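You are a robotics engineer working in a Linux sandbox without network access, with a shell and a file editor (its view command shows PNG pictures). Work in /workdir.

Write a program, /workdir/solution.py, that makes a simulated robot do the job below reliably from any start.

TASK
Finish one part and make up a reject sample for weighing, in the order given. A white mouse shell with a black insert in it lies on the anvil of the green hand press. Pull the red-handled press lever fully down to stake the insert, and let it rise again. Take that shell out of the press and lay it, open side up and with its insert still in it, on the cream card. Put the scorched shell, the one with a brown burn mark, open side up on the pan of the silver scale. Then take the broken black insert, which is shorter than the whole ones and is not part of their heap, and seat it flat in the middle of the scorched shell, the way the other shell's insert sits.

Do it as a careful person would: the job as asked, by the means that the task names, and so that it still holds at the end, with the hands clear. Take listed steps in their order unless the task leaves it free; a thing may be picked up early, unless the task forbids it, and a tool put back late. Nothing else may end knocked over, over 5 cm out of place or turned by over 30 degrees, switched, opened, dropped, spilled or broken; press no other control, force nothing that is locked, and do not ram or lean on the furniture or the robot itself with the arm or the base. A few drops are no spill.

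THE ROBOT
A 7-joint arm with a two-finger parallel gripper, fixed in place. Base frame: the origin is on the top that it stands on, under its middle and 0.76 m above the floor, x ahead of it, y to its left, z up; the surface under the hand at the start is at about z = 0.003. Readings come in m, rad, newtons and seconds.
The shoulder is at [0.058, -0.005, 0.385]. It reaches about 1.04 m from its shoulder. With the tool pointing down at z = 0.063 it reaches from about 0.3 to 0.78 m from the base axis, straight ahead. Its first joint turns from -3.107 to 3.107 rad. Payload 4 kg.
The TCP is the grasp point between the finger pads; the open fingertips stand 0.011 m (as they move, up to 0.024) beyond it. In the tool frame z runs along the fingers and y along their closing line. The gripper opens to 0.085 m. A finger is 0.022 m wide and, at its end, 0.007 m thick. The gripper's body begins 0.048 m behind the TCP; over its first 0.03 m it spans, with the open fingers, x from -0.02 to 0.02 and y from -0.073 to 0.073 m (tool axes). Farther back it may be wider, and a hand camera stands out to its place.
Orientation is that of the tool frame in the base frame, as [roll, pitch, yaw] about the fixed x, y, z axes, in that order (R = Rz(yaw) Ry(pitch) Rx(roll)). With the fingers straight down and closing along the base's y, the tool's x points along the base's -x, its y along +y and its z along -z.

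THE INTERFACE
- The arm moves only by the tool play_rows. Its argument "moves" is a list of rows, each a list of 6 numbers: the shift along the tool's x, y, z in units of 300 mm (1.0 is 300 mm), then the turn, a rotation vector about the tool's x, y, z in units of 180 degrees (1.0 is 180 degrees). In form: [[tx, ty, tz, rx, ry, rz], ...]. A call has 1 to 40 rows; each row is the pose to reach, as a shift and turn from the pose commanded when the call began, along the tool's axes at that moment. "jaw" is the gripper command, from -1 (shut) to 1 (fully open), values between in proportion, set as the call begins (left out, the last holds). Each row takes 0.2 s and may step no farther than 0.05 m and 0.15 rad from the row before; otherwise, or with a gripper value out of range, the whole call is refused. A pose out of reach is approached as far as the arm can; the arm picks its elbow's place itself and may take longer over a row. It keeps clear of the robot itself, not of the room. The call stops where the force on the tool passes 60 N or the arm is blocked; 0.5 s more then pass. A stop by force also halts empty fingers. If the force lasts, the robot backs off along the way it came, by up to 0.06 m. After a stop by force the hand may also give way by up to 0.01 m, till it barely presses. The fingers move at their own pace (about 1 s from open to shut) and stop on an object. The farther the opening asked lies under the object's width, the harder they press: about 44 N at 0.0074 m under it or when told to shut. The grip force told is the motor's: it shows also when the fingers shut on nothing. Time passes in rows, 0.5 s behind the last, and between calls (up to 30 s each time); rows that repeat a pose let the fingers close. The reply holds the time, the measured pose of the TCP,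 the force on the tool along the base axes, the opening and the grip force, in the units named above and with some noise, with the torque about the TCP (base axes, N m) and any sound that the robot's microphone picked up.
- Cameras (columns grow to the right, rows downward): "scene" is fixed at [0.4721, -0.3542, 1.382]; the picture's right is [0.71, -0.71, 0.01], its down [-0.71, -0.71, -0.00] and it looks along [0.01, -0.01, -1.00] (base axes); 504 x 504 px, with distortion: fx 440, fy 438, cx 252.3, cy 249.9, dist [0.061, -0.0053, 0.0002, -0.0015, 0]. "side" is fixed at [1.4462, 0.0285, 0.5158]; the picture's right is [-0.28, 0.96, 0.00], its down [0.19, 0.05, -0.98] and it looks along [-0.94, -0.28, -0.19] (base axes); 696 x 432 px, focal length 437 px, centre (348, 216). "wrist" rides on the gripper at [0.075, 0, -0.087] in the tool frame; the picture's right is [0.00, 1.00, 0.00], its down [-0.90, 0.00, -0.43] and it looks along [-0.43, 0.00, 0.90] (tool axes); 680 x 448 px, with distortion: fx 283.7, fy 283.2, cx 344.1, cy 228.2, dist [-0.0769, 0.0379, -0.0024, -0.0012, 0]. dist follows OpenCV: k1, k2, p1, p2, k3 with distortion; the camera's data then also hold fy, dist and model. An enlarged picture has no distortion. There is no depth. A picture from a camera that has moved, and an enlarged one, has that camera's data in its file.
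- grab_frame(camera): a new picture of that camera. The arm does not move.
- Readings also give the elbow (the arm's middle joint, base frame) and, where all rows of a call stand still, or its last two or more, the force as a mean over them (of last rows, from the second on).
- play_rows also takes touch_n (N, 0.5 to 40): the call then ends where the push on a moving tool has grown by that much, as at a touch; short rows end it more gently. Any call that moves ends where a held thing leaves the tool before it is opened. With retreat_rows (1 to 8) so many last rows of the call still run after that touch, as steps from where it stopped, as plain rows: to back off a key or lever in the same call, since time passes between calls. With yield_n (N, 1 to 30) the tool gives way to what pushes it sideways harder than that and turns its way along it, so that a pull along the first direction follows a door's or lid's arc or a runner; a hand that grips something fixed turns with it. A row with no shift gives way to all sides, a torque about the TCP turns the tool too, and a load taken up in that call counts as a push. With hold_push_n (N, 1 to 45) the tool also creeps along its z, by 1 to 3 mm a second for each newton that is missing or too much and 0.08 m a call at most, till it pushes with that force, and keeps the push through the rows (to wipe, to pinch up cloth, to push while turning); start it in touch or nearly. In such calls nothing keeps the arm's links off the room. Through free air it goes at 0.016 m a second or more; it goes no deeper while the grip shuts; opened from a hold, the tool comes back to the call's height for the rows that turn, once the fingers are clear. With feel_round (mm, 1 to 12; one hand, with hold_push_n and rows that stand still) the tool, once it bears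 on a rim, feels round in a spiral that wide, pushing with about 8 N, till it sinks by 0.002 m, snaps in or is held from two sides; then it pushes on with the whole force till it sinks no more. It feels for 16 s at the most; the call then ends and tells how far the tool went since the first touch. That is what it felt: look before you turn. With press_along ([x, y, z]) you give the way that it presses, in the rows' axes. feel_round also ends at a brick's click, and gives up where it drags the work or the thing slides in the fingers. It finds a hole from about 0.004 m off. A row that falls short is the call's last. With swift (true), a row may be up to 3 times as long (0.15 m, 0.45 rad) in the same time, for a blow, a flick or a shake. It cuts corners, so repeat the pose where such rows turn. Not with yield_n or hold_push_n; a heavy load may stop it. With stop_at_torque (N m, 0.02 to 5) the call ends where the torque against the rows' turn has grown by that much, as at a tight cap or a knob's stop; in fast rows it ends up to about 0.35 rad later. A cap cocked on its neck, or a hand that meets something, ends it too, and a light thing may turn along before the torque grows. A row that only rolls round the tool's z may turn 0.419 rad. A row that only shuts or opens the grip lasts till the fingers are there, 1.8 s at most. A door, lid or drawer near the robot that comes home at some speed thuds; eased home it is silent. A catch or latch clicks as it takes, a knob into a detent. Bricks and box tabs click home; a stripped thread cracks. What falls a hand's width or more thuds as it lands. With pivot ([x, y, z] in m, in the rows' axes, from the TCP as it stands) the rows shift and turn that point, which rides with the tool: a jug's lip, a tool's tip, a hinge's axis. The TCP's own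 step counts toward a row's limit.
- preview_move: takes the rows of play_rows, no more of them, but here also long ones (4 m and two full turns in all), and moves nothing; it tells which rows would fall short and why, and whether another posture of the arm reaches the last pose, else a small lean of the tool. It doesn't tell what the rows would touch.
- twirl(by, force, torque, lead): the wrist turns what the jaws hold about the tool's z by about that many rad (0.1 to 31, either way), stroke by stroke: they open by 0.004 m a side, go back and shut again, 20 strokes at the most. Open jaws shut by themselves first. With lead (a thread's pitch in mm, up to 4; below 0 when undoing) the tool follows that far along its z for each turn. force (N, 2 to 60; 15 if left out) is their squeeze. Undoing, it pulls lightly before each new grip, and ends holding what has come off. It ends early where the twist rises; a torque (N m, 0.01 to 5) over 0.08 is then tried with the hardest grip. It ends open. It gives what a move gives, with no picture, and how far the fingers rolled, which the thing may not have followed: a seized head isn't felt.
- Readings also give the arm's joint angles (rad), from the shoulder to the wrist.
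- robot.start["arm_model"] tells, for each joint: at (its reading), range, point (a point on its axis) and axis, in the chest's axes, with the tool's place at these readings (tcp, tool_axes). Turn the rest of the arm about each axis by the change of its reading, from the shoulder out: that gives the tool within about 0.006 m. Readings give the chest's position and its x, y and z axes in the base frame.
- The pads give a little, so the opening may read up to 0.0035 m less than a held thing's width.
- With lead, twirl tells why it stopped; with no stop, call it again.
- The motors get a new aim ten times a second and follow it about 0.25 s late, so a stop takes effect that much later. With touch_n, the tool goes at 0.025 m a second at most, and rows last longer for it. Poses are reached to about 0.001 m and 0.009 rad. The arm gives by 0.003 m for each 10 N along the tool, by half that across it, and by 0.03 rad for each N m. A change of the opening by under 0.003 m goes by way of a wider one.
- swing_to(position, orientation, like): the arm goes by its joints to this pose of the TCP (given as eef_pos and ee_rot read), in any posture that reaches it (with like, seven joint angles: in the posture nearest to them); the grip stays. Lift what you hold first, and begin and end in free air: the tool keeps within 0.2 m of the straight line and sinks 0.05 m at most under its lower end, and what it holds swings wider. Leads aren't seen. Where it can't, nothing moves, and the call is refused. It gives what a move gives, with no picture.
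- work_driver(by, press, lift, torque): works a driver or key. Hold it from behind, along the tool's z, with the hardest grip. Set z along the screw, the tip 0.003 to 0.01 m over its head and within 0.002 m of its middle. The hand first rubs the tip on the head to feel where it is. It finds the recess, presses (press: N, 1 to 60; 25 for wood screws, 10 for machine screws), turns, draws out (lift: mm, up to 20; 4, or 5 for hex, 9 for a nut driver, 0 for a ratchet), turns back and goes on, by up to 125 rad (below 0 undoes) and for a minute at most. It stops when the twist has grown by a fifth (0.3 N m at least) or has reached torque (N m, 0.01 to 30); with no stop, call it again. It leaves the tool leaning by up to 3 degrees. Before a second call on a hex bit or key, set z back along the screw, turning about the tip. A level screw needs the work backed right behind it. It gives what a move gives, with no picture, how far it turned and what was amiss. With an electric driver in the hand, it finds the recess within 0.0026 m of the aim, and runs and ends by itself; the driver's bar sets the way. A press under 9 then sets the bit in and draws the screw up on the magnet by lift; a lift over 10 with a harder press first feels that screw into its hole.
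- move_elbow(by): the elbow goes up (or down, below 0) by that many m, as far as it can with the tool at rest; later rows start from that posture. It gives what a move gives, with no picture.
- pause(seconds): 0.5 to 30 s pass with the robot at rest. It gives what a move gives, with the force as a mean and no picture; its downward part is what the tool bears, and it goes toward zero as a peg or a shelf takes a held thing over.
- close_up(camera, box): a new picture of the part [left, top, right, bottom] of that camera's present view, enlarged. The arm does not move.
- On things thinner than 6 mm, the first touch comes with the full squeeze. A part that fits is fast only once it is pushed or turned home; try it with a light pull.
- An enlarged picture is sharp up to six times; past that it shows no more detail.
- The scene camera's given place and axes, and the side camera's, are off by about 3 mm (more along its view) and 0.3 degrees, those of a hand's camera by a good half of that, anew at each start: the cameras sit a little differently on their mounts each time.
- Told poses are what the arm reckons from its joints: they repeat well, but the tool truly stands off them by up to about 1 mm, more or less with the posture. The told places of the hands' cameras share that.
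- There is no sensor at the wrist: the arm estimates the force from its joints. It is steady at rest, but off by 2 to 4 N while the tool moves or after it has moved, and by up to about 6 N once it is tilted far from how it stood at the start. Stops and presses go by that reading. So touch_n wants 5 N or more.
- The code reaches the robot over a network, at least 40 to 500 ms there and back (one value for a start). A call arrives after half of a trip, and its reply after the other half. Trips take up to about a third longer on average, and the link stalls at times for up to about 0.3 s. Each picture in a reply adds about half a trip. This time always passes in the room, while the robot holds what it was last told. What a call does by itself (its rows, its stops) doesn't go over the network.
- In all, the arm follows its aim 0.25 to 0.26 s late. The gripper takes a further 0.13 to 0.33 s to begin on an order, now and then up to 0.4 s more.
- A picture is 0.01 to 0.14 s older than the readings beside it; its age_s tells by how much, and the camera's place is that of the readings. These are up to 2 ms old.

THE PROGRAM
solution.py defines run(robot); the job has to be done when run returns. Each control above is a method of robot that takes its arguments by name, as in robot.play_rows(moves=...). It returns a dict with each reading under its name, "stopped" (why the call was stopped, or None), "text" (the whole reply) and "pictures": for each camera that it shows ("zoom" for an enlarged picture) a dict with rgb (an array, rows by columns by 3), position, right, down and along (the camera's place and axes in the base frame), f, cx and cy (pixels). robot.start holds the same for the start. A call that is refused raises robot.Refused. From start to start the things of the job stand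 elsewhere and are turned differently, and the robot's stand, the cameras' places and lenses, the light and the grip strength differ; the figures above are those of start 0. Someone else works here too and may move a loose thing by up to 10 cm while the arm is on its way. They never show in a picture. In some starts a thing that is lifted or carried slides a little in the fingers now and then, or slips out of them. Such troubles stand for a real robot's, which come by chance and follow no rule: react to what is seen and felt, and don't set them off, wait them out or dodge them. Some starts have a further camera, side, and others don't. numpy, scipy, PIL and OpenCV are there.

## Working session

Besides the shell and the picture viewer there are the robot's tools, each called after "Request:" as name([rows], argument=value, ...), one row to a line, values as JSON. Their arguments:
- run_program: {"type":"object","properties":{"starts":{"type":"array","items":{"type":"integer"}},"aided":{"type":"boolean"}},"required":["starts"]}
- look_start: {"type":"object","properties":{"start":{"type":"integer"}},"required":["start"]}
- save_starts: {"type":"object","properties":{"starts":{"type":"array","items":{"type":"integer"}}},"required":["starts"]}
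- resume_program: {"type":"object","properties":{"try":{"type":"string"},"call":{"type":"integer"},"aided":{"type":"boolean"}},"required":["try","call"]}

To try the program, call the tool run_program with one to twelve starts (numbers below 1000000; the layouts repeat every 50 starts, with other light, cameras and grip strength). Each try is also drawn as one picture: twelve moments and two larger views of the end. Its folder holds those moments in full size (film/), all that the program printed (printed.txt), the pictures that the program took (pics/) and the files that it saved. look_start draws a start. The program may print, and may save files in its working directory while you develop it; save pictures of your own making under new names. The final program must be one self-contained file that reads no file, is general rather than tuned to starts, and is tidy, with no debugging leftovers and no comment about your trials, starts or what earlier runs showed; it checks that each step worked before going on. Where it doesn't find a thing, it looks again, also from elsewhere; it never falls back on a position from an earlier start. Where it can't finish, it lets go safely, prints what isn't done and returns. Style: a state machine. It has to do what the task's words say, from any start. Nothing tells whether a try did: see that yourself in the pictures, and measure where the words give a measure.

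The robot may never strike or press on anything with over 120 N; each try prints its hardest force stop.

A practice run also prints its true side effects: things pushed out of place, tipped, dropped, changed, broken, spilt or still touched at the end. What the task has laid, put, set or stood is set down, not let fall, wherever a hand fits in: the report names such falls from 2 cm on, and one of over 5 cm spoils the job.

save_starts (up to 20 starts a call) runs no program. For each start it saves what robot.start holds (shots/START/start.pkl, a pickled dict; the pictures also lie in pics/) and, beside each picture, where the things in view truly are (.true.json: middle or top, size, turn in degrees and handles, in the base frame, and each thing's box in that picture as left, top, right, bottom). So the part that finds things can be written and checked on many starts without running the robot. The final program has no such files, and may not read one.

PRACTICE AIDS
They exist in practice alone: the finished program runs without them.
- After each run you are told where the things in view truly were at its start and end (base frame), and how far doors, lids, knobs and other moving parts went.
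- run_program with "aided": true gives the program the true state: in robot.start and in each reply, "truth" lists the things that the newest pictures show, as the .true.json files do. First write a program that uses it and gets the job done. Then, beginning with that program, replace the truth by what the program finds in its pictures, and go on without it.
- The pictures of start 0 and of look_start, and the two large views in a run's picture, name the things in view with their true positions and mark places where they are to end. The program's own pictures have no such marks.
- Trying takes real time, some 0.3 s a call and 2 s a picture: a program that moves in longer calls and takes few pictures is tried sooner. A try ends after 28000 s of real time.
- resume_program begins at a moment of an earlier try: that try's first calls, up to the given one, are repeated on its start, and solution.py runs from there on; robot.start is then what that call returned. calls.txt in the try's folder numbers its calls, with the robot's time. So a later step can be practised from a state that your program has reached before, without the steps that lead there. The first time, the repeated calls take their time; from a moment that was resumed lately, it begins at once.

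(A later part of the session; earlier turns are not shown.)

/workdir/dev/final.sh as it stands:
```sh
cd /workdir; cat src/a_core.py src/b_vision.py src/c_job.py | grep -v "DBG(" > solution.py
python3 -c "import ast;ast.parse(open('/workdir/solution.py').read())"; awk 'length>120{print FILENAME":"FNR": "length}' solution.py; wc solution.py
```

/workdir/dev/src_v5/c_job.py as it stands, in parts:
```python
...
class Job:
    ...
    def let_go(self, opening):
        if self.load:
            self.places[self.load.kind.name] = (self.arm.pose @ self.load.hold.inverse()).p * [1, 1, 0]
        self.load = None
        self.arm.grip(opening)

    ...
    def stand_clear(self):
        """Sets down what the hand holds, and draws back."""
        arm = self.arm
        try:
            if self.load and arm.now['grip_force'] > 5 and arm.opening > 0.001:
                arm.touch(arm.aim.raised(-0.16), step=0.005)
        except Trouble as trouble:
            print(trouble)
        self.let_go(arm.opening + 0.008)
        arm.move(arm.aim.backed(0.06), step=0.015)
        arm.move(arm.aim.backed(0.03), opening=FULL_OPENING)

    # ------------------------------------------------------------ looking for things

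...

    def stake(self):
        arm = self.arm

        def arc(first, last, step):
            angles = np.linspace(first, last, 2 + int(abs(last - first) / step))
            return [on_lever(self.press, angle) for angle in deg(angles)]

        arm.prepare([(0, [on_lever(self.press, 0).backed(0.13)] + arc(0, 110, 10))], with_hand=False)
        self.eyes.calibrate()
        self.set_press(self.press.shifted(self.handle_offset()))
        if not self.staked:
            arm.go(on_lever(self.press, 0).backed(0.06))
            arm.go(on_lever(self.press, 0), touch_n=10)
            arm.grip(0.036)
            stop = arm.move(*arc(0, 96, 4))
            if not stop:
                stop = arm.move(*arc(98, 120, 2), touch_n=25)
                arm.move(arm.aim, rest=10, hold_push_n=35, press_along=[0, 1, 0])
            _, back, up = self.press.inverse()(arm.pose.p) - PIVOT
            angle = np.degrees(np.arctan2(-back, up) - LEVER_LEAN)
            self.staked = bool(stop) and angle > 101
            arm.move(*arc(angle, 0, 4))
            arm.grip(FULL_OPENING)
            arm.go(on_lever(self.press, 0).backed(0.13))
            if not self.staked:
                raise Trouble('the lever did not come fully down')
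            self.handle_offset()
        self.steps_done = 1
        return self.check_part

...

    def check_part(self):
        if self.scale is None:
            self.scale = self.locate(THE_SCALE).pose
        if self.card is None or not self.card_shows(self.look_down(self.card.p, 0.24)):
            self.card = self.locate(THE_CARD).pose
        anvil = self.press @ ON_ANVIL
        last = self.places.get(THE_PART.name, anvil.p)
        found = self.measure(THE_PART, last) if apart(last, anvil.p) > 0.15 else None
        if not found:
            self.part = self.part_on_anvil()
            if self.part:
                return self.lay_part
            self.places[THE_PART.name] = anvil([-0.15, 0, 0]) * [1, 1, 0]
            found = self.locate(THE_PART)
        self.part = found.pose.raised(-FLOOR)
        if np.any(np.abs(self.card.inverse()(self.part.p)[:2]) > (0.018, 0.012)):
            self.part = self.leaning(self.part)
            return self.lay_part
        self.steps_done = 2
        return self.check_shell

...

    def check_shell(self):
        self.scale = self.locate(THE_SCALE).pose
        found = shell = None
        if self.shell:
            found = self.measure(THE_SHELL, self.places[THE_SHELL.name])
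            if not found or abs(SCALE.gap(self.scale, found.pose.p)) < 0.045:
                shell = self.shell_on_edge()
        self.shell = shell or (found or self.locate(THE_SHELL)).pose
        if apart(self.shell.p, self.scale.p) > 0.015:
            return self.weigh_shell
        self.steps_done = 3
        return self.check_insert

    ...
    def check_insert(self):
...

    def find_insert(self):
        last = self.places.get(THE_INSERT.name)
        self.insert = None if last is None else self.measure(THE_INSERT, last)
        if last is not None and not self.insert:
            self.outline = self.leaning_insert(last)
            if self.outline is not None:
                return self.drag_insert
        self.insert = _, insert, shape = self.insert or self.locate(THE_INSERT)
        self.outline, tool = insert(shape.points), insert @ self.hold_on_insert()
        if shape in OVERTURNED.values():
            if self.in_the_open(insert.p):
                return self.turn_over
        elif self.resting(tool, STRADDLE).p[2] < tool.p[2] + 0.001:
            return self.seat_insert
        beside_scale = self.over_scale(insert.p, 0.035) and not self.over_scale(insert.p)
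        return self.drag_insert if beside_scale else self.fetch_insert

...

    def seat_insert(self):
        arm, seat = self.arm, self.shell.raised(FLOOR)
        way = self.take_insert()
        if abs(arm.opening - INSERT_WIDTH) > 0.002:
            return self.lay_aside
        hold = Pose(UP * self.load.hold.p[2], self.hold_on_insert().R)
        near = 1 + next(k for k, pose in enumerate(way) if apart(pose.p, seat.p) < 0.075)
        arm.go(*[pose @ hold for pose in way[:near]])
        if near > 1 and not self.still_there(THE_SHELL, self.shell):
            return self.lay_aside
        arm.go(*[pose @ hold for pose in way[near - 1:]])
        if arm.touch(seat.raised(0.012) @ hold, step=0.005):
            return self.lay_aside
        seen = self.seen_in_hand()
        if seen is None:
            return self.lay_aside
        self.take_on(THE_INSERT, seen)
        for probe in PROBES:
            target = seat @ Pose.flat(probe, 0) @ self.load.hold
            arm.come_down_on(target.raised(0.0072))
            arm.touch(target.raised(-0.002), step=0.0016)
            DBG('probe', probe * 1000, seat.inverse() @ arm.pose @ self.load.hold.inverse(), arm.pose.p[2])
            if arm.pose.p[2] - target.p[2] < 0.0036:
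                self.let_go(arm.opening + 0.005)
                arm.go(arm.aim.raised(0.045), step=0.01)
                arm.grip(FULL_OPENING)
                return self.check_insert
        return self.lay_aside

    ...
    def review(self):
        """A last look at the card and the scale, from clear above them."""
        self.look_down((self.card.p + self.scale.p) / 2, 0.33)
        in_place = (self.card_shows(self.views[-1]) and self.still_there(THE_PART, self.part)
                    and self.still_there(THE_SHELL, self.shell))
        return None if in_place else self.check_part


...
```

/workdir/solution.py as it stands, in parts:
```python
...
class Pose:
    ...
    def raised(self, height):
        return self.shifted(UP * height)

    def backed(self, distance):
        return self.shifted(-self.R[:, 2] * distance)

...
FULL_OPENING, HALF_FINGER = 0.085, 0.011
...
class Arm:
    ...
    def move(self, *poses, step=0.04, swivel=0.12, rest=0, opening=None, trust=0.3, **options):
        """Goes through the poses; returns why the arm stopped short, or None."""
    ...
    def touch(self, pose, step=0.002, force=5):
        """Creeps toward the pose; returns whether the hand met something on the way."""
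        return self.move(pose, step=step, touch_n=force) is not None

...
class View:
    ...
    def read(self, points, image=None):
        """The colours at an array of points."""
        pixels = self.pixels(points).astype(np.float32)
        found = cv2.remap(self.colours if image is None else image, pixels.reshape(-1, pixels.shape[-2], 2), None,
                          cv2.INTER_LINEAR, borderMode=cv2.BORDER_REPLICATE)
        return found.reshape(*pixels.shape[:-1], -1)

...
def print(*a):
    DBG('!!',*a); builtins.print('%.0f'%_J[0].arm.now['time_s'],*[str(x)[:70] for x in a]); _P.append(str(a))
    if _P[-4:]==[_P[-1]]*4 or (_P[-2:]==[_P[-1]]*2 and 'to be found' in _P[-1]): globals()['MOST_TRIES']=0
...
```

View /tmp/a.png

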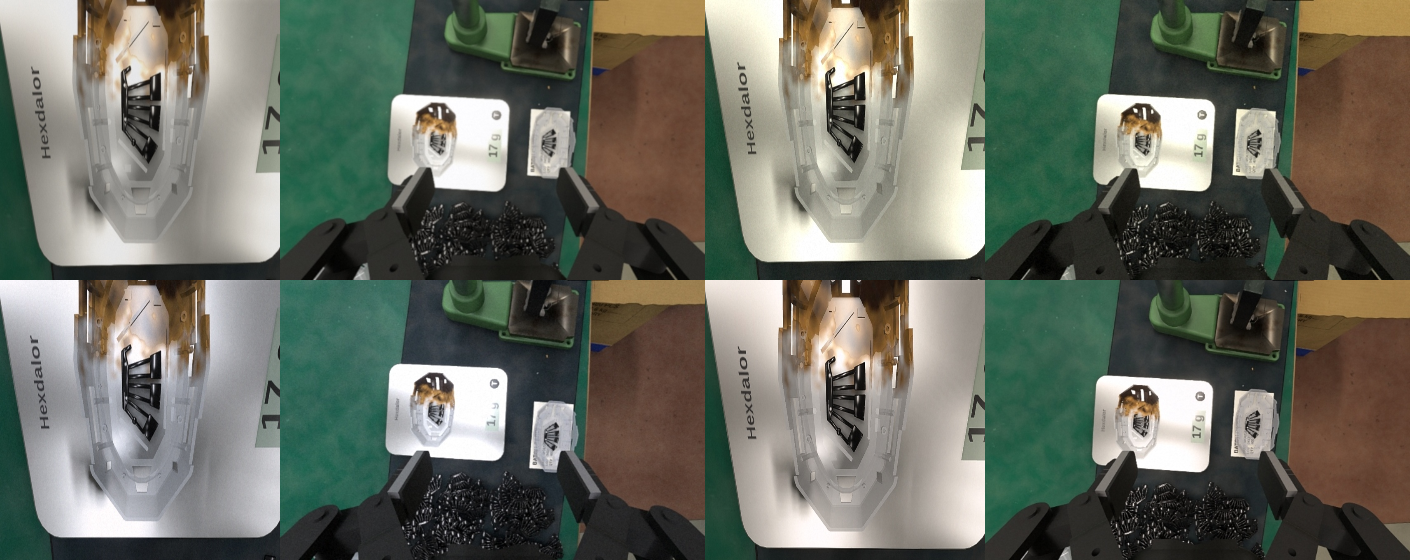

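Request:
run_program(starts=[74,75,76,77,78,79,81,82,83,85,87,89], aided=true)

```text
start 74: the program ran to its end; ended at 268 s after 160 calls; force stops 0; side effects: none; picture: runs/043_start74/film.png
truly, at the start (base frame, m): press lever middle [0.571, -0.59, 0.364], turned to -0.0 degrees (shut 0.0, open 110.0); mouse shell middle [0.501, -0.559, 0.129], turned -49.0 degrees; batch card middle [0.328, -0.404, 0.003], turned -42.0 degrees; scorched mouse shell middle [0.578, -0.1, 0.014], turned 1.0 degrees; bench scale pan top [0.458, -0.263, 0.021], turned -45.0 degrees; broken button insert middle [0.512, -0.002, 0.002], turned -64.0 degrees; mouse shell seat top [0.578, -0.1, 0.002], turned 1.0 degrees
truly, at the end (base frame, m): press lever middle [0.572, -0.59, 0.364], turned to -0.0 degrees (shut 0.0, open 110.0); mouse shell middle [0.329, -0.403, 0.018], turned -42.0 degrees; batch card middle [0.328, -0.404, 0.003], turned -42.0 degrees; scorched mouse shell middle [0.46, -0.265, 0.035], turned -46.0 degrees; bench scale pan top [0.458, -0.263, 0.021], turned -45.0 degrees; broken button insert middle [0.455, -0.26, 0.025], turned -45.0 degrees; mouse shell seat top [0.46, -0.265, 0.023], turned -46.0 degrees; button insert middle [0.309, -0.201, 0.03], turned -126.0 degrees; button insert middle [0.304, -0.188, 0.034], turned -145.0 degrees; button insert middle [0.293, -0.208, 0.024], turned 72.0 degrees; button insert middle [0.313, -0.188, 0.023], turned -120.0 degrees; button insert middle [0.228, -0.264, 0.026], turned -131.0 degrees; button insert middle [0.233, -0.263, 0.022], turned 105.0 degrees; button insert middle [0.284, -0.22, 0.014], turned -127.0 degrees; button insert middle [0.321, -0.199, 0.015],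 turned -115.0 degrees; button insert middle [0.318, -0.182, 0.02], turned -11.0 degrees
truly, parts that move: press lever turns from 0 (shut) to 110 (open) degrees: -0 at the start, -0 to 105.3 on the way, -0 at the end; press ram slides from 0 (shut) to 31 (open) mm: 0 at the start, 0 to 29.3 on the way, 0 at the end; bench scale tare button slides from 0 (shut) to 2 (open) mm: -0 at the start, -0 to -0 on the way, -0 at the end
268 Done.

start 75: the program ran to its end; ended at 289 s after 164 calls; force stops 0; side effects: none; picture: runs/043_start75/film.png
truly, at the start (base frame, m): press lever middle [0.606, -0.625, 0.364], turned to -0.0 degrees (shut 0.0, open 110.0); mouse shell middle [0.537, -0.595, 0.129], turned -49.0 degrees; batch card middle [0.36, -0.443, 0.003], turned -55.0 degrees; scorched mouse shell middle [0.59, -0.024, 0.014], turned 44.0 degrees; bench scale pan top [0.494, -0.298, 0.021], turned -45.0 degrees; broken button insert middle [0.463, -0.083, 0.002], turned 114.0 degrees; mouse shell seat top [0.59, -0.024, 0.002], turned 44.0 degrees
truly, at the end (base frame, m): press lever middle [0.606, -0.625, 0.364], turned to -0.0 degrees (shut 0.0, open 110.0); mouse shell middle [0.361, -0.443, 0.018], turned -55.0 degrees; batch card middle [0.36, -0.443, 0.003], turned -55.0 degrees; scorched mouse shell middle [0.493, -0.298, 0.035], turned -45.0 degrees; bench scale pan top [0.494, -0.298, 0.021], turned -45.0 degrees; broken button insert middle [0.488, -0.294, 0.025], turned -44.0 degrees; mouse shell seat top [0.493, -0.298, 0.023], turned -45.0 degrees; button insert middle [0.345, -0.236, 0.03], turned -126.0 degrees; button insert middle [0.34, -0.224, 0.034], turned -145.0 degrees; button insert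 middle [0.329, -0.243, 0.024], turned 72.0 degrees; button insert middle [0.349, -0.224, 0.023], turned -120.0 degrees; button insert middle [0.263, -0.299, 0.026], turned -131.0 degrees; button insert middle [0.269, -0.299, 0.022], turned 105.0 degrees; button insert middle [0.32, -0.255, 0.014], turned -127.0 degrees; button insert middle [0.357, -0.234, 0.015], turned -115.0 degrees; button insert middle [0.354, -0.217, 0.02], turned -11.0 degrees
truly, parts that move: press lever turns from 0 (shut) to 110 (open) degrees: -0 at the start, -0 to 105.2 on the way, -0 at the end; press ram slides from 0 (shut) to 31 (open) mm: 0 at the start, 0 to 29.3 on the way, 0 at the end; bench scale tare button slides from 0 (shut) to 2 (open) mm: -0 at the start, -0 to -0 on the way, -0 at the end
289 Done.

start 76: the program ran to its end; ended at 259 s after 158 calls; force stops 0; side effects: none; picture: runs/043_start76/film.png
truly, at the start (base frame, m): press lever middle [0.571, -0.59, 0.364], turned to -0.0 degrees (shut 0.0, open 110.0); mouse shell middle [0.501, -0.559, 0.129], turned -49.0 degrees; batch card middle [0.307, -0.376, 0.003], turned -52.0 degrees; scorched mouse shell middle [0.55, -0.092, 0.014], turned 178.0 degrees; bench scale pan top [0.458, -0.263, 0.021], turned -45.0 degrees; broken button insert middle [0.487, -0.016, 0.002], turned -165.0 degrees; mouse shell seat top [0.55, -0.092, 0.002], turned 178.0 degrees
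truly, at the end (base frame, m): press lever middle [0.571, -0.59, 0.364], turned to -0.0 degrees (shut 0.0, open 110.0); mouse shell middle [0.308, -0.375, 0.018], turned -45.0 degrees; batch card middle [0.307, -0.376, 0.003], turned -52.0 degrees; scorched mouse shell middle [0.458, -0.265, 0.035], turned 136.0 degrees; bench scale pan top [0.458, -0.263, 0.021], turned -45.0 degrees; broken button insert middle [0.463, -0.27, 0.025], turned 137.0 degrees; mouse shell seat top [0.458, -0.265, 0.023], turned 136.0 degrees; button insert middle [0.304, -0.188, 0.034], turned -145.0 degrees; button insert middle [0.309, -0.201, 0.03], turned -126.0 degrees; button insert middle [0.293, -0.208, 0.024], turned 72.0 degrees; button insert middle [0.313, -0.188, 0.023], turned -120.0 degrees; button insert middle [0.318, -0.182, 0.02], turned -11.0 degrees; button insert middle [0.321, -0.199, 0.015], turned -115.0 degrees; button insert middle [0.284, -0.22, 0.014], turned -127.0 degrees; bench scale middle [0.446, -0.276, 0.012], turned -45.0 degrees; button insert middle [0.335, -0.203, 0.005], turned -114.0 degrees
truly, parts that move: press lever turns from 0 (shut) to 110 (open) degrees: -0 at the start, -0 to 105.3 on the way, -0 at the end; press ram slides from 0 (shut) to 31 (open) mm: 0 at the start, 0 to 29.3 on the way, 0 at the end; bench scale tare button slides from 0 (shut) to 2 (open) mm: -0 at the start, -0 to -0 on the way, -0 at the end
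259 Done.

start 77: the program ran to its end; ended at 259 s after 154 calls; force stops 0; side effects: none; picture: runs/043_start77/film.png
truly, at the start (base frame, m): press lever middle [0.571, -0.59, 0.364], turned to -0.0 degrees (shut 0.0, open 110.0); mouse shell middle [0.501, -0.559, 0.129], turned -49.0 degrees; batch card middle [0.318, -0.417, 0.003], turned -45.0 degrees; scorched mouse shell middle [0.559, -0.116, 0.014], turned 162.0 degrees; bench scale pan top [0.458, -0.263, 0.021], turned -45.0 degrees; broken button insert middle [0.53, 0.017, 0.002], turned -153.0 degrees; mouse shell seat top [0.559, -0.116, 0.002], turned 162.0 degrees
truly, at the end (base frame, m): press lever middle [0.571, -0.59, 0.364], turned to -0.0 degrees (shut 0.0, open 110.0); mouse shell middle [0.32, -0.418, 0.018], turned -46.0 degrees; batch card middle [0.318, -0.417, 0.003], turned -45.0 degrees; scorched mouse shell middle [0.458, -0.266, 0.035], turned 136.0 degrees; bench scale pan top [0.458, -0.263, 0.021], turned -45.0 degrees; broken button insert middle [0.463, -0.27, 0.025], turned 136.0 degrees; mouse shell seat top [0.458, -0.266, 0.023], turned 136.0 degrees; button insert middle [0.309, -0.201, 0.03], turned -126.0 degrees; button insert middle [0.304, -0.188, 0.034], turned -145.0 degrees; button insert middle [0.293, -0.208, 0.024], turned 72.0 degrees; button insert middle [0.228, -0.264, 0.026], turned -131.0 degrees; button insert middle [0.313, -0.188, 0.023], turned -120.0 degrees; button insert middle [0.233, -0.263, 0.022], turned 105.0 degrees; press ram middle [0.509, -0.554, 0.274], slid to 0.0 (shut 0.0, open 0.031); button insert middle [0.284, -0.22, 0.014], turned -127.0 degrees; bench scale tare button middle [0.424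, -0.375, 0.022], slid to -0.0 (shut 0.0, open 0.002)
truly, parts that move: press lever turns from 0 (shut) to 110 (open) degrees: -0 at the start, -0 to 105.3 on the way, -0 at the end; press ram slides from 0 (shut) to 31 (open) mm: 0 at the start, 0 to 29.3 on the way, 0 at the end; bench scale tare button slides from 0 (shut) to 2 (open) mm: -0 at the start, -0 to -0 on the way, -0 at the end
259 Done.

start 78: the program ran to its end; ended at 325 s after 187 calls; force stops 0; side effects: none; picture: runs/043_start78/film.png
truly, at the start (base frame, m): press lever middle [0.606, -0.625, 0.364], turned to -0.0 degrees (shut 0.0, open 110.0); mouse shell middle [0.537, -0.595, 0.129], turned -49.0 degrees; batch card middle [0.354, -0.452, 0.003], turned -45.0 degrees; scorched mouse shell middle [0.55, -0.073, 0.014], turned 44.0 degrees; bench scale pan top [0.494, -0.298, 0.021], turned -45.0 degrees; broken button insert middle [0.507, -0.029, 0.002], turned -155.0 degrees; mouse shell seat top [0.55, -0.073, 0.002], turned 44.0 degrees
truly, at the end (base frame, m): press lever middle [0.606, -0.625, 0.364], turned to -0.0 degrees (shut 0.0, open 110.0); mouse shell middle [0.354, -0.453, 0.018], turned -45.0 degrees; batch card middle [0.354, -0.452, 0.003], turned -45.0 degrees; scorched mouse shell middle [0.493, -0.3, 0.035], turned -45.0 degrees; bench scale pan top [0.494, -0.298, 0.021], turned -45.0 degrees; broken button insert middle [0.489, -0.295, 0.025], turned -46.0 degrees; mouse shell seat top [0.493, -0.3, 0.023], turned -45.0 degrees; button insert middle [0.345, -0.236, 0.03], turned -126.0 degrees; button insert middle [0.34, -0.224, 0.034], turned -145.0 degrees; button insert middle [0.329, -0.243, 0.024], turned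 72.0 degrees; button insert middle [0.263, -0.299, 0.026], turned -131.0 degrees; button insert middle [0.269, -0.299, 0.022], turned 105.0 degrees; button insert middle [0.349, -0.224, 0.023], turned -120.0 degrees; button insert middle [0.32, -0.255, 0.014], turned -127.0 degrees; press ram middle [0.544, -0.59, 0.274], slid to 0.0 (shut 0.0, open 0.031); bench scale tare button middle [0.459, -0.411, 0.022], slid to -0.0 (shut 0.0, open 0.002)
truly, parts that move: press lever turns from 0 (shut) to 110 (open) degrees: -0 at the start, -0 to 105.3 on the way, -0 at the end; press ram slides from 0 (shut) to 31 (open) mm: 0 at the start, 0 to 29.3 on the way, 0 at the end; bench scale tare button slides from 0 (shut) to 2 (open) mm: -0 at the start, -0 to -0 on the way, -0 at the end
325 Done.

start 79: the program ran to its end; ended at 436 s after 232 calls; force stops 0; side effects: none; picture: runs/043_start79/film.png
truly, at the start (base frame, m): press lever middle [0.641, -0.661, 0.364], turned to -0.0 degrees (shut 0.0, open 110.0); mouse shell middle [0.572, -0.63, 0.129], turned -49.0 degrees; batch card middle [0.376, -0.468, 0.003], turned 129.0 degrees; scorched mouse shell middle [0.645, -0.205, 0.014], turned 37.0 degrees; bench scale pan top [0.529, -0.334, 0.021], turned -45.0 degrees; broken button insert middle [0.54, -0.137, 0.002], turned 136.0 degrees; mouse shell seat top [0.645, -0.205, 0.002], turned 37.0 degrees
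truly, at the end (base frame, m): press lever middle [0.641, -0.661, 0.364], turned to -0.0 degrees (shut 0.0, open 110.0); mouse shell middle [0.377, -0.469, 0.018], turned -51.0 degrees; batch card middle [0.376, -0.468, 0.003], turned 129.0 degrees; scorched mouse shell middle [0.529, -0.334, 0.035], turned -45.0 degrees; bench scale pan top [0.529, -0.334, 0.021], turned -45.0 degrees; broken button insert middle [0.524, -0.33, 0.025], turned -44.0 degrees; mouse shell seat top [0.529, -0.334, 0.023], turned -45.0 degrees; button insert middle [0.375, -0.259, 0.034], turned -145.0 degrees; button insert middle [0.38, -0.272, 0.03], turned -126.0 degrees; button insert middle [0.364, -0.279, 0.024], turned 72.0 degrees; button insert middle [0.299, -0.335, 0.026], turned -131.0 degrees; button insert middle [0.384, -0.259, 0.023], turned -121.0 degrees; button insert middle [0.304, -0.334, 0.022], turned 105.0 degrees; button insert middle [0.355, -0.291, 0.014], turned -127.0 degrees; button insert middle [0.389, -0.252, 0.02], turned -11.0 degrees; button insert middle [0.392, -0.27, 0.015], turned -115.0 degrees
truly, parts that move: press lever turns from 0 (shut) to 110 (open) degrees: -0 at the start, -0 to 105.2 on the way, -0 at the end; press ram slides from 0 (shut) to 31 (open) mm: 0 at the start, 0 to 29.3 on the way, 0 at the end; bench scale tare button slides from 0 (shut) to 2 (open) mm: -0 at the start, -0 to -0 on the way, -0 at the end
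436 Done.

start 81: the program ran to its end; ended at 336 s after 178 calls; force stops 0; side effects: none; picture: runs/043_start81/film.png
truly, at the start (base frame, m): press lever middle [0.642, -0.661, 0.364], turned to -0.0 degrees (shut 0.0, open 110.0); mouse shell middle [0.572, -0.63, 0.129], turned -49.0 degrees; batch card middle [0.389, -0.488, 0.003], turned -45.0 degrees; scorched mouse shell middle [0.665, -0.212, 0.014], turned -45.0 degrees; bench scale pan top [0.529, -0.334, 0.021], turned -45.0 degrees; broken button insert middle [0.562, -0.144, 0.002], turned -28.0 degrees; mouse shell seat top [0.665, -0.212, 0.002], turned -45.0 degrees
truly, at the end (base frame, m): press lever middle [0.642, -0.661, 0.364], turned to -0.0 degrees (shut 0.0, open 110.0); mouse shell middle [0.39, -0.488, 0.018], turned -45.0 degrees; batch card middle [0.389, -0.488, 0.003], turned -45.0 degrees; scorched mouse shell middle [0.53, -0.335, 0.035], turned -45.0 degrees; bench scale pan top [0.529, -0.334, 0.021], turned -45.0 degrees; broken button insert middle [0.525, -0.33, 0.025], turned -46.0 degrees; mouse shell seat top [0.53, -0.335, 0.023], turned -45.0 degrees; button insert middle [0.38, -0.272, 0.03], turned -126.0 degrees; button insert middle [0.375, -0.259, 0.034], turned -145.0 degrees; button insert middle [0.364, -0.279, 0.024], turned 72.0 degrees; button insert middle [0.299, -0.335, 0.026], turned -131.0 degrees; button insert middle [0.384, -0.259, 0.023], turned -120.0 degrees; button insert middle [0.304, -0.334, 0.022], turned 105.0 degrees; button insert middle [0.355, -0.291, 0.014], turned -127.0 degrees; press ram middle [0.579, -0.625, 0.274], slid to 0.0 (shut 0.0, open 0.031); bench scale tare button middle [0.494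, -0.446, 0.022], slid to -0.0 (shut 0.0, open 0.002)
truly, parts that move: press lever turns from 0 (shut) to 110 (open) degrees: -0 at the start, -0 to 105.1 on the way, -0 at the end; press ram slides from 0 (shut) to 31 (open) mm: 0 at the start, 0 to 29.2 on the way, 0 at the end; bench scale tare button slides from 0 (shut) to 2 (open) mm: -0 at the start, -0 to -0 on the way, -0 at the end
161 weigh_shell: it slipped out of the fingers
308 seat_insert: it slipped out of the fingers
336 Done.

start 82: the program ran to its end; ended at 322 s after 167 calls; force stops 0; side effects: none; picture: runs/043_start82/film.png
truly, at the start (base frame, m): press lever middle [0.606, -0.625, 0.364], turned to -0.0 degrees (shut 0.0, open 110.0); mouse shell middle [0.537, -0.595, 0.129], turned -49.0 degrees; batch card middle [0.34, -0.437, 0.003], turned -32.0 degrees; scorched mouse shell middle [0.607, -0.135, 0.014], turned 121.0 degrees; bench scale pan top [0.494, -0.298, 0.021], turned -45.0 degrees; broken button insert middle [0.484, 0.106, 0.002], turned -45.0 degrees; mouse shell seat top [0.607, -0.135, 0.002], turned 121.0 degrees
truly, at the end (base frame, m): press lever middle [0.606, -0.625, 0.364], turned to -0.0 degrees (shut 0.0, open 110.0); mouse shell middle [0.34, -0.438, 0.018], turned -32.0 degrees; batch card middle [0.34, -0.437, 0.003], turned -32.0 degrees; scorched mouse shell middle [0.494, -0.301, 0.035], turned 136.0 degrees; bench scale pan top [0.494, -0.298, 0.021], turned -45.0 degrees; broken button insert middle [0.499, -0.305, 0.025], turned 137.0 degrees; mouse shell seat top [0.494, -0.301, 0.023], turned 136.0 degrees; button insert middle [0.345, -0.236, 0.03], turned -126.0 degrees; button insert middle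 [0.34, -0.224, 0.034], turned -145.0 degrees; button insert middle [0.329, -0.243, 0.024], turned 72.0 degrees; button insert middle [0.263, -0.299, 0.026], turned -131.0 degrees; button insert middle [0.349, -0.224, 0.023], turned -120.0 degrees; button insert middle [0.269, -0.299, 0.022], turned 105.0 degrees; button insert middle [0.32, -0.255, 0.014], turned -127.0 degrees; button insert middle [0.354, -0.217, 0.02], turned -11.0 degrees; button insert middle [0.357, -0.234, 0.015], turned -115.0 degrees
truly, parts that move: press lever turns from 0 (shut) to 110 (open) degrees: -0 at the start, -0 to 105.5 on the way, -0 at the end; press ram slides from 0 (shut) to 31 (open) mm: 0 at the start, 0 to 29.4 on the way, 0 at the end; bench scale tare button slides from 0 (shut) to 2 (open) mm: -0 at the start, -0 to -0 on the way, -0 at the end
322 Done.

start 83: the program ran to its end; ended at 312 s after 172 calls; force stops 0; side effects: none; picture: runs/043_start83/film.png
truly, at the start (base frame, m): press lever middle [0.606, -0.625, 0.364], turned to -0.0 degrees (shut 0.0, open 110.0); mouse shell middle [0.537, -0.595, 0.129], turned -49.0 degrees; batch card middle [0.354, -0.452, 0.003], turned -45.0 degrees; scorched mouse shell middle [0.629, -0.161, 0.014], turned 160.0 degrees; bench scale pan top [0.494, -0.298, 0.021], turned -45.0 degrees; broken button insert middle [0.558, -0.039, 0.002], turned -53.0 degrees; mouse shell seat top [0.629, -0.161, 0.002], turned 160.0 degrees
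truly, at the end (base frame, m): press lever middle [0.606, -0.625, 0.364], turned to -0.0 degrees (shut 0.0, open 110.0); mouse shell middle [0.355, -0.454, 0.018], turned -45.0 degrees; batch card middle [0.354, -0.453, 0.003], turned -45.0 degrees; scorched mouse shell middle [0.496, -0.298, 0.035], turned 135.0 degrees; bench scale pan top [0.494, -0.298, 0.021], turned -45.0 degrees; broken button insert middle [0.501, -0.303, 0.025], turned 136.0 degrees; mouse shell seat top [0.496, -0.298, 0.023], turned 135.0 degrees; button insert middle [0.345, -0.236, 0.03], turned -126.0 degrees; button insert middle [0.34, -0.224, 0.034], turned -145.0 degrees; button insert middle [0.329, -0.243, 0.024], turned 72.0 degrees; button insert middle [0.263, -0.299, 0.026], turned -131.0 degrees; button insert middle [0.349, -0.224, 0.023], turned -120.0 degrees; button insert middle [0.269, -0.299, 0.022], turned 105.0 degrees; button insert middle [0.32, -0.255, 0.014], turned -127.0 degrees; button insert middle [0.357, -0.234, 0.015], turned -115.0 degrees; button insert middle [0.354, -0.217, 0.02], turned -11.0 degrees
truly, parts that move: press lever turns from 0 (shut) to 110 (open) degrees: -0 at the start, -0 to 105.2 on the way, -0 at the end; press ram slides from 0 (shut) to 31 (open) mm: 0 at the start, 0 to 29.3 on the way, 0 at the end; bench scale tare button slides from 0 (shut) to 2 (open) mm: -0 at the start, -0 to -0 on the way, -0 at the end
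312 Done.

start 85: the program ran to its end; ended at 441 s after 227 calls; force stops 0; side effects: none; picture: runs/043_start85/film.png
truly, at the start (base frame, m): press lever middle [0.571, -0.59, 0.364], turned to -0.0 degrees (shut 0.0, open 110.0); mouse shell middle [0.501, -0.559, 0.129], turned -49.0 degrees; batch card middle [0.318, -0.417, 0.003], turned -45.0 degrees; scorched mouse shell middle [0.576, -0.104, 0.014], turned -103.0 degrees; bench scale pan top [0.458, -0.263, 0.021], turned -45.0 degrees; broken button insert middle [0.511, 0.104, 0.002], turned 176.0 degrees; mouse shell seat top [0.576, -0.104, 0.002], turned -103.0 degrees
truly, at the end (base frame, m): press lever middle [0.571, -0.59, 0.364], turned to -0.0 degrees (shut 0.0, open 110.0); mouse shell middle [0.319, -0.419, 0.018], turned -44.0 degrees; batch card middle [0.318, -0.417, 0.003], turned -45.0 degrees; scorched mouse shell middle [0.457, -0.265, 0.035], turned -45.0 degrees; bench scale pan top [0.458, -0.263, 0.021], turned -45.0 degrees; broken button insert middle [0.453, -0.26, 0.025], turned -45.0 degrees; mouse shell seat top [0.457, -0.265, 0.023], turned -45.0 degrees; button insert middle [0.309, -0.201, 0.03], turned -126.0 degrees; button insert middle [0.304, -0.188, 0.034], turned -145.0 degrees; button insert middle [0.293, -0.208, 0.024], turned 72.0 degrees; button insert middle [0.228, -0.264, 0.026], turned -131.0 degrees; button insert middle [0.233, -0.263, 0.022], turned 105.0 degrees; button insert middle [0.313, -0.188, 0.023], turned -120.0 degrees; button insert middle [0.284, -0.22, 0.014], turned -127.0 degrees; press ram middle [0.509, -0.554, 0.274], slid to 0.0 (shut 0.0, open 0.031); button insert middle [0.321, -0.199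, 0.015], turned -115.0 degrees
truly, parts that move: press lever turns from 0 (shut) to 110 (open) degrees: -0 at the start, -0 to 105.2 on the way, -0 at the end; press ram slides from 0 (shut) to 31 (open) mm: 0 at the start, 0 to 29.3 on the way, 0 at the end; bench scale tare button slides from 0 (shut) to 2 (open) mm: -0 at the start, -0 to -0 on the way, -0 at the end
155 weigh_shell: the scorched shell has moved
440 Done.

start 87: the program ran to its end; ended at 334 s after 188 calls; force stops 0; side effects: none; picture: runs/043_start87/film.png
truly, at the start (base frame, m): press lever middle [0.606, -0.625, 0.364], turned to -0.0 degrees (shut 0.0, open 110.0); mouse shell middle [0.537, -0.595, 0.129], turned -49.0 degrees; batch card middle [0.368, -0.438, 0.003], turned 140.0 degrees; scorched mouse shell middle [0.617, -0.119, 0.014], turned 102.0 degrees; bench scale pan top [0.494, -0.298, 0.021], turned -45.0 degrees; broken button insert middle [0.55, -0.017, 0.002], turned 109.0 degrees; mouse shell seat top [0.617, -0.119, 0.002], turned 102.0 degrees
truly, at the end (base frame, m): press lever middle [0.606, -0.625, 0.364], turned to -0.0 degrees (shut 0.0, open 110.0); mouse shell middle [0.368, -0.439, 0.018], turned -40.0 degrees; batch card middle [0.368, -0.438, 0.003], turned 140.0 degrees; scorched mouse shell middle [0.492, -0.3, 0.035], turned 136.0 degrees; bench scale pan top [0.494, -0.298, 0.021], turned -45.0 degrees; broken button insert middle [0.497, -0.304, 0.025], turned 136.0 degrees; mouse shell seat top [0.492, -0.3, 0.023], turned 136.0 degrees; button insert middle [0.345, -0.236, 0.03], turned -126.0 degrees; button insert middle [0.34, -0.224, 0.034], turned -145.0 degrees; button insert middle [0.329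, -0.243, 0.024], turned 72.0 degrees; button insert middle [0.349, -0.224, 0.023], turned -120.0 degrees; button insert middle [0.263, -0.299, 0.026], turned -131.0 degrees; button insert middle [0.269, -0.299, 0.022], turned 105.0 degrees; button insert middle [0.32, -0.255, 0.014], turned -127.0 degrees; button insert middle [0.357, -0.234, 0.015], turned -115.0 degrees; button insert middle [0.354, -0.217, 0.02], turned -11.0 degrees
truly, parts that move: press lever turns from 0 (shut) to 110 (open) degrees: -0 at the start, -0 to 105.6 on the way, -0 at the end; press ram slides from 0 (shut) to 31 (open) mm: 0 at the start, 0 to 29.4 on the way, 0 at the end; bench scale tare button slides from 0 (shut) to 2 (open) mm: -0 at the start, -0 to -0 on the way, -0 at the end
334 Done.

start 89: the program ran to its end; ended at 285 s after 171 calls; force stops 0; side effects: none; picture: runs/043_start89/film.png
truly, at the start (base frame, m): press lever middle [0.606, -0.625, 0.364], turned to -0.0 degrees (shut 0.0, open 110.0); mouse shell middle [0.537, -0.595, 0.129], turned -49.0 degrees; batch card middle [0.354, -0.452, 0.003], turned -45.0 degrees; scorched mouse shell middle [0.578, -0.035, 0.014], turned 34.0 degrees; bench scale pan top [0.494, -0.298, 0.021], turned -45.0 degrees; broken button insert middle [0.547, 0.058, 0.002], turned -68.0 degrees; mouse shell seat top [0.578, -0.035, 0.002], turned 34.0 degrees
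truly, at the end (base frame, m): press lever middle [0.607, -0.625, 0.364], turned to -0.0 degrees (shut 0.0, open 110.0); mouse shell middle [0.354, -0.453, 0.018], turned -45.0 degrees; batch card middle [0.354, -0.452, 0.003], turned -45.0 degrees; scorched mouse shell middle [0.494, -0.299, 0.035], turned -45.0 degrees; bench scale pan top [0.494, -0.298, 0.021], turned -45.0 degrees; broken button insert middle [0.49, -0.295, 0.025], turned -45.0 degrees; mouse shell seat top [0.494, -0.299, 0.023], turned -45.0 degrees; button insert middle [0.345, -0.236, 0.03], turned -126.0 degrees; button insert middle [0.34, -0.224, 0.034], turned -145.0 degrees; button insert middle [0.329, -0.243, 0.024], turned 72.0 degrees; button insert middle [0.263, -0.299, 0.026], turned -131.0 degrees; button insert middle [0.269, -0.299, 0.022], turned 105.0 degrees; button insert middle [0.349, -0.224, 0.023], turned -120.0 degrees; button insert middle [0.32, -0.255, 0.014], turned -127.0 degrees; button insert middle [0.357, -0.234, 0.015], turned -115.0 degrees; button insert middle [0.354, -0.217, 0.02], turned -11.0 degrees
truly, parts that move: press lever turns from 0 (shut) to 110 (open) degrees: -0 at the start, -0 to 105.3 on the way, -0 at the end; press ram slides from 0 (shut) to 31 (open) mm: 0 at the start, 0 to 29.3 on the way, 0 at the end; bench scale tare button slides from 0 (shut) to 2 (open) mm: -0 at the start, -0 to -0 on the way, -0 at the end
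285 Done.
```

```bash
cd /workdir; python3 - <<'EOF'
f='src/c_job.py'; s=open(f).read()
a='''        try:
            if self.load and arm.now['grip_force'] > 5 and arm.opening > 0.001:
                arm.touch(arm.aim.raised(-0.16), step=0.005)
        except Trouble as trouble:
            print(trouble)
        self.let_go(arm.opening + 0.008)
        arm.move(arm.aim.backed(0.06), step=0.015)
        arm.move(arm.aim.backed(0.03), opening=FULL_OPENING)
'''
b='''        if self.load and arm.now['grip_force'] > 5 and arm.opening > 0.001:
            with contextlib.suppress(Trouble):
                arm.touch(arm.aim.raised(-0.16), step=0.005)
        with contextlib.suppress(Trouble):
            self.let_go(arm.opening + 0.008)
            arm.move(arm.aim.backed(0.06), step=0.015)
        arm.move(arm.aim.backed(0.03), opening=FULL_OPENING)
'''
assert s.count(a)==1; open(f,'w').write(s.replace(a,b))
EOF
sh dev/final.sh; cp -r src dev/src_v6; grep -n -i "DBG\|truth\|open(\|pickle\|trial\|\bstarts\b\|earlier\|/workdir" solution.py; echo ---; grep -n "print(" solution.py; echo ---; grep -n "^ *#" solution.py | cut -c1-150; sed -n 1,18p solution.py; sed -n '/def check_insert/,/def leaning_insert/p' solution.py
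```

```text
 1541  9021 77455 solution.py
1302:            if self.in_the_open(insert.p):
1327:    def in_the_open(self, point):
---
934:                print(f'{state.__name__}: {trouble}')
938:        print('Not done: ' + ', '.join(STEPS[self.steps_done:]) if state else 'Done.')
1273:            print('the pins do not show')
---
29:# ---------------------------------------------------------------- geometry
129:# ---------------------------------------------------------------- the arm
139:# The mast on the robot's own base plate.
295:            # Rows count from the commanded pose, round which the readings scatter.
365:# ---------------------------------------------------------------- pictures
431:# ---------------------------------------------------------------- what the things look like (corners in mm)
528:# A shell's frame lies under its middle, with x toward the end that the scorched one has burnt.
542:# The burn's warm colour alone: it shows also where the black fingers hide a part of the shell.
544:# The shell without its surroundings, for when it lies across two grounds.
550:# The insert's frame is the shell's when it is seated, raised to the shell's floor.
551:# Each part is an outline on its top, and its thickness.
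560:# Its gloss mirrors the lamps, and its walls mirror the table: on green only its colourless top is plain.
584:# The pale strips on the sides of the wide open fingers; their frame is given in the tool's.
589:# The press's frame lies on the table under the lever's pivot, x along the pivot and y toward the column.
602:# ---------------------------------------------------------------- finding and measuring
761:# ---------------------------------------------------------------- the hand's poses
822:# Places on a shell's rim (mm), each with the heading and the slope of the wall there (degrees).
829:# The shell's tilt (degrees) and the height of its lip, stage by stage, as it is tipped out and righted.
840:# Offsets from the seat at which the insert is tried, in turn, till it sinks over the pins.
845:# ---------------------------------------------------------------- the things of the job
848:# forms: (shape, the height it lies at); least: the likeness it must show; decoys: shapes it must not be taken for.
850:# hold: the tool's pose in the frame of the thing held.
899:# ---------------------------------------------------------------- the job
965:    # ------------------------------------------------------------ looking for things
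1056:    # ------------------------------------------------------------ the press
1108:    # ------------------------------------------------------------ the two shells
1240:    # ------------------------------------------------------------ the broken insert
1452:            # The shell's wall juts out: the insert has to come out from under it before it can rise.
"""Stakes a mouse shell in the hand press, lays it on the card, and makes up a reject sample on the scale.

Things are found by matching drawings of them to the pictures. The job is a state machine (class Job) in which a look
follows every step; a thing that has slipped, or that someone has moved, is sought and taken up again.
Lengths are in m and angles in rad, except where a drawing's corners are given in mm.
"""
import collections
import contextlib
import itertools
import operator

import cv2
import numpy as np
from scipy import ndimage
from scipy.spatial.transform import Rotation

UP = np.array([0.0, 0.0, 1.0])
deg = np.radians
    def check_insert(self):
        self.views.clear()
        heading = (self.shell @ self.hold_on_insert()).yaw
        stations = [upright_over(self.shell.p + level(heading) * beyond, heading) for beyond in (0.06, 0)]
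        _, over = self.arm.prepare([(0, stations)])
        if not self.still_there(THE_SHELL, self.shell):
            return self.check_shell
        aslant = self.eyes.close_up(self.shell.p, 0.11)
        self.arm.go(over)
        above = self.eyes.close_up(self.shell.p, 0.13)
        inside = insert_in(self.shell, above, aslant)
        if inside:
            if inside.shape is BROKEN[PALE] and on_the_pins(inside.pose, self.shell):
                self.steps_done = 4
                return self.review
            self.outline = inside.pose(inside.shape.points)
            fair = [grip for grip in self.grips_on(self.outline) if grip.cost < 2.5]
            return self.fetch_insert if fair and self.tries[self.fetch_insert] < 2 else self.tip_out
        if black_patch(above, self.shell.raised(0.008), self.in_pale_part, PALE) is not None:
            return self.tip_out
        pins = find_pins(self.eyes.close_up(self.shell(PINS.mean(axis=0)), 0.035), self.shell)
        if pins is None:
            print('the pins do not show')
            return self.check_shell
        self.shell = pins
        return self.find_insert

    def leaning_insert(self, place):
```

```bash
cd /workdir; echo "pins missing: $(cat runs/03[0-9]*/log.txt runs/04*/log.txt 2>/dev/null | grep -c 'pins do not show') of $(cat runs/03[0-9]*/log.txt runs/04*/log.txt 2>/dev/null | grep -c 'find_pins')"; grep -l 'pins do not show' runs/03[0-9]*/log.txt runs/04*/log.txt 2>/dev/null; python3 - <<'EOF'
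f='src/c_job.py'; s=open(f).read()
def sub(a,b):
    global s
    assert s.count(a)==1,a; s=s.replace(a,b)
for n in (1,2,3): sub('        self.steps_done = %d\n'%n,'')
sub('                self.steps_done = 4\n','')
sub('    def check_part(self):\n','    def check_part(self):\n        """Finds the finished part; goes on if it lies on the card."""\n        self.steps_done = 1\n')
sub('    def check_shell(self):\n','    def check_shell(self):\n        """Finds the scorched shell; goes on if it lies in the middle of the pan."""\n        self.steps_done = 2\n')
sub('    def check_insert(self):\n','    def check_insert(self):\n        """Looks into the scorched shell: the insert is seated there, lies askew there, or has yet to be brought."""\n        self.steps_done = 3\n')
sub('''from clear above them."""\n''','''from clear above them."""\n        self.steps_done = 4\n''')
sub('    def stake(self):\n','    def stake(self):\n        """Pulls the lever down till it goes no farther, leads it up again, and looks that it stays up."""\n')
sub('    def find_insert(self):\n','    def find_insert(self):\n        """Finds the broken insert, and picks the way to take it by how it lies."""\n')
sub('    def seat_insert(self):\n','    def seat_insert(self):\n        """Carries the insert to the shell and lowers it over the pins; lays it aside if it has slid in the fingers."""\n')
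open(f,'w').write(s)
EOF
sh dev/final.sh; cp -r src dev/src_v7; grep -n "steps_done" solution.py; python3 -c "
import importlib.util,time
t=time.time(); sp=importlib.util.spec_from_file_location('s','/workdir/solution.py'); m=importlib.util.module_from_spec(sp); sp.loader.exec_module(m); print('imports in %.1f s'%(time.time()-t))"; rm -rf __pycache__
```

```text
pins missing: 3 of 181
runs/031_start8/log.txt
runs/038_start19/log.txt
 1547  9123 78031 solution.py
919:        self.steps_done = 0
938:        print('Not done: ' + ', '.join(STEPS[self.steps_done:]) if state else 'Done.')
1142:        self.steps_done = 1
1224:        self.steps_done = 2
1255:        self.steps_done = 3
1539:        self.steps_done = 4
imports in 0.4 s
```

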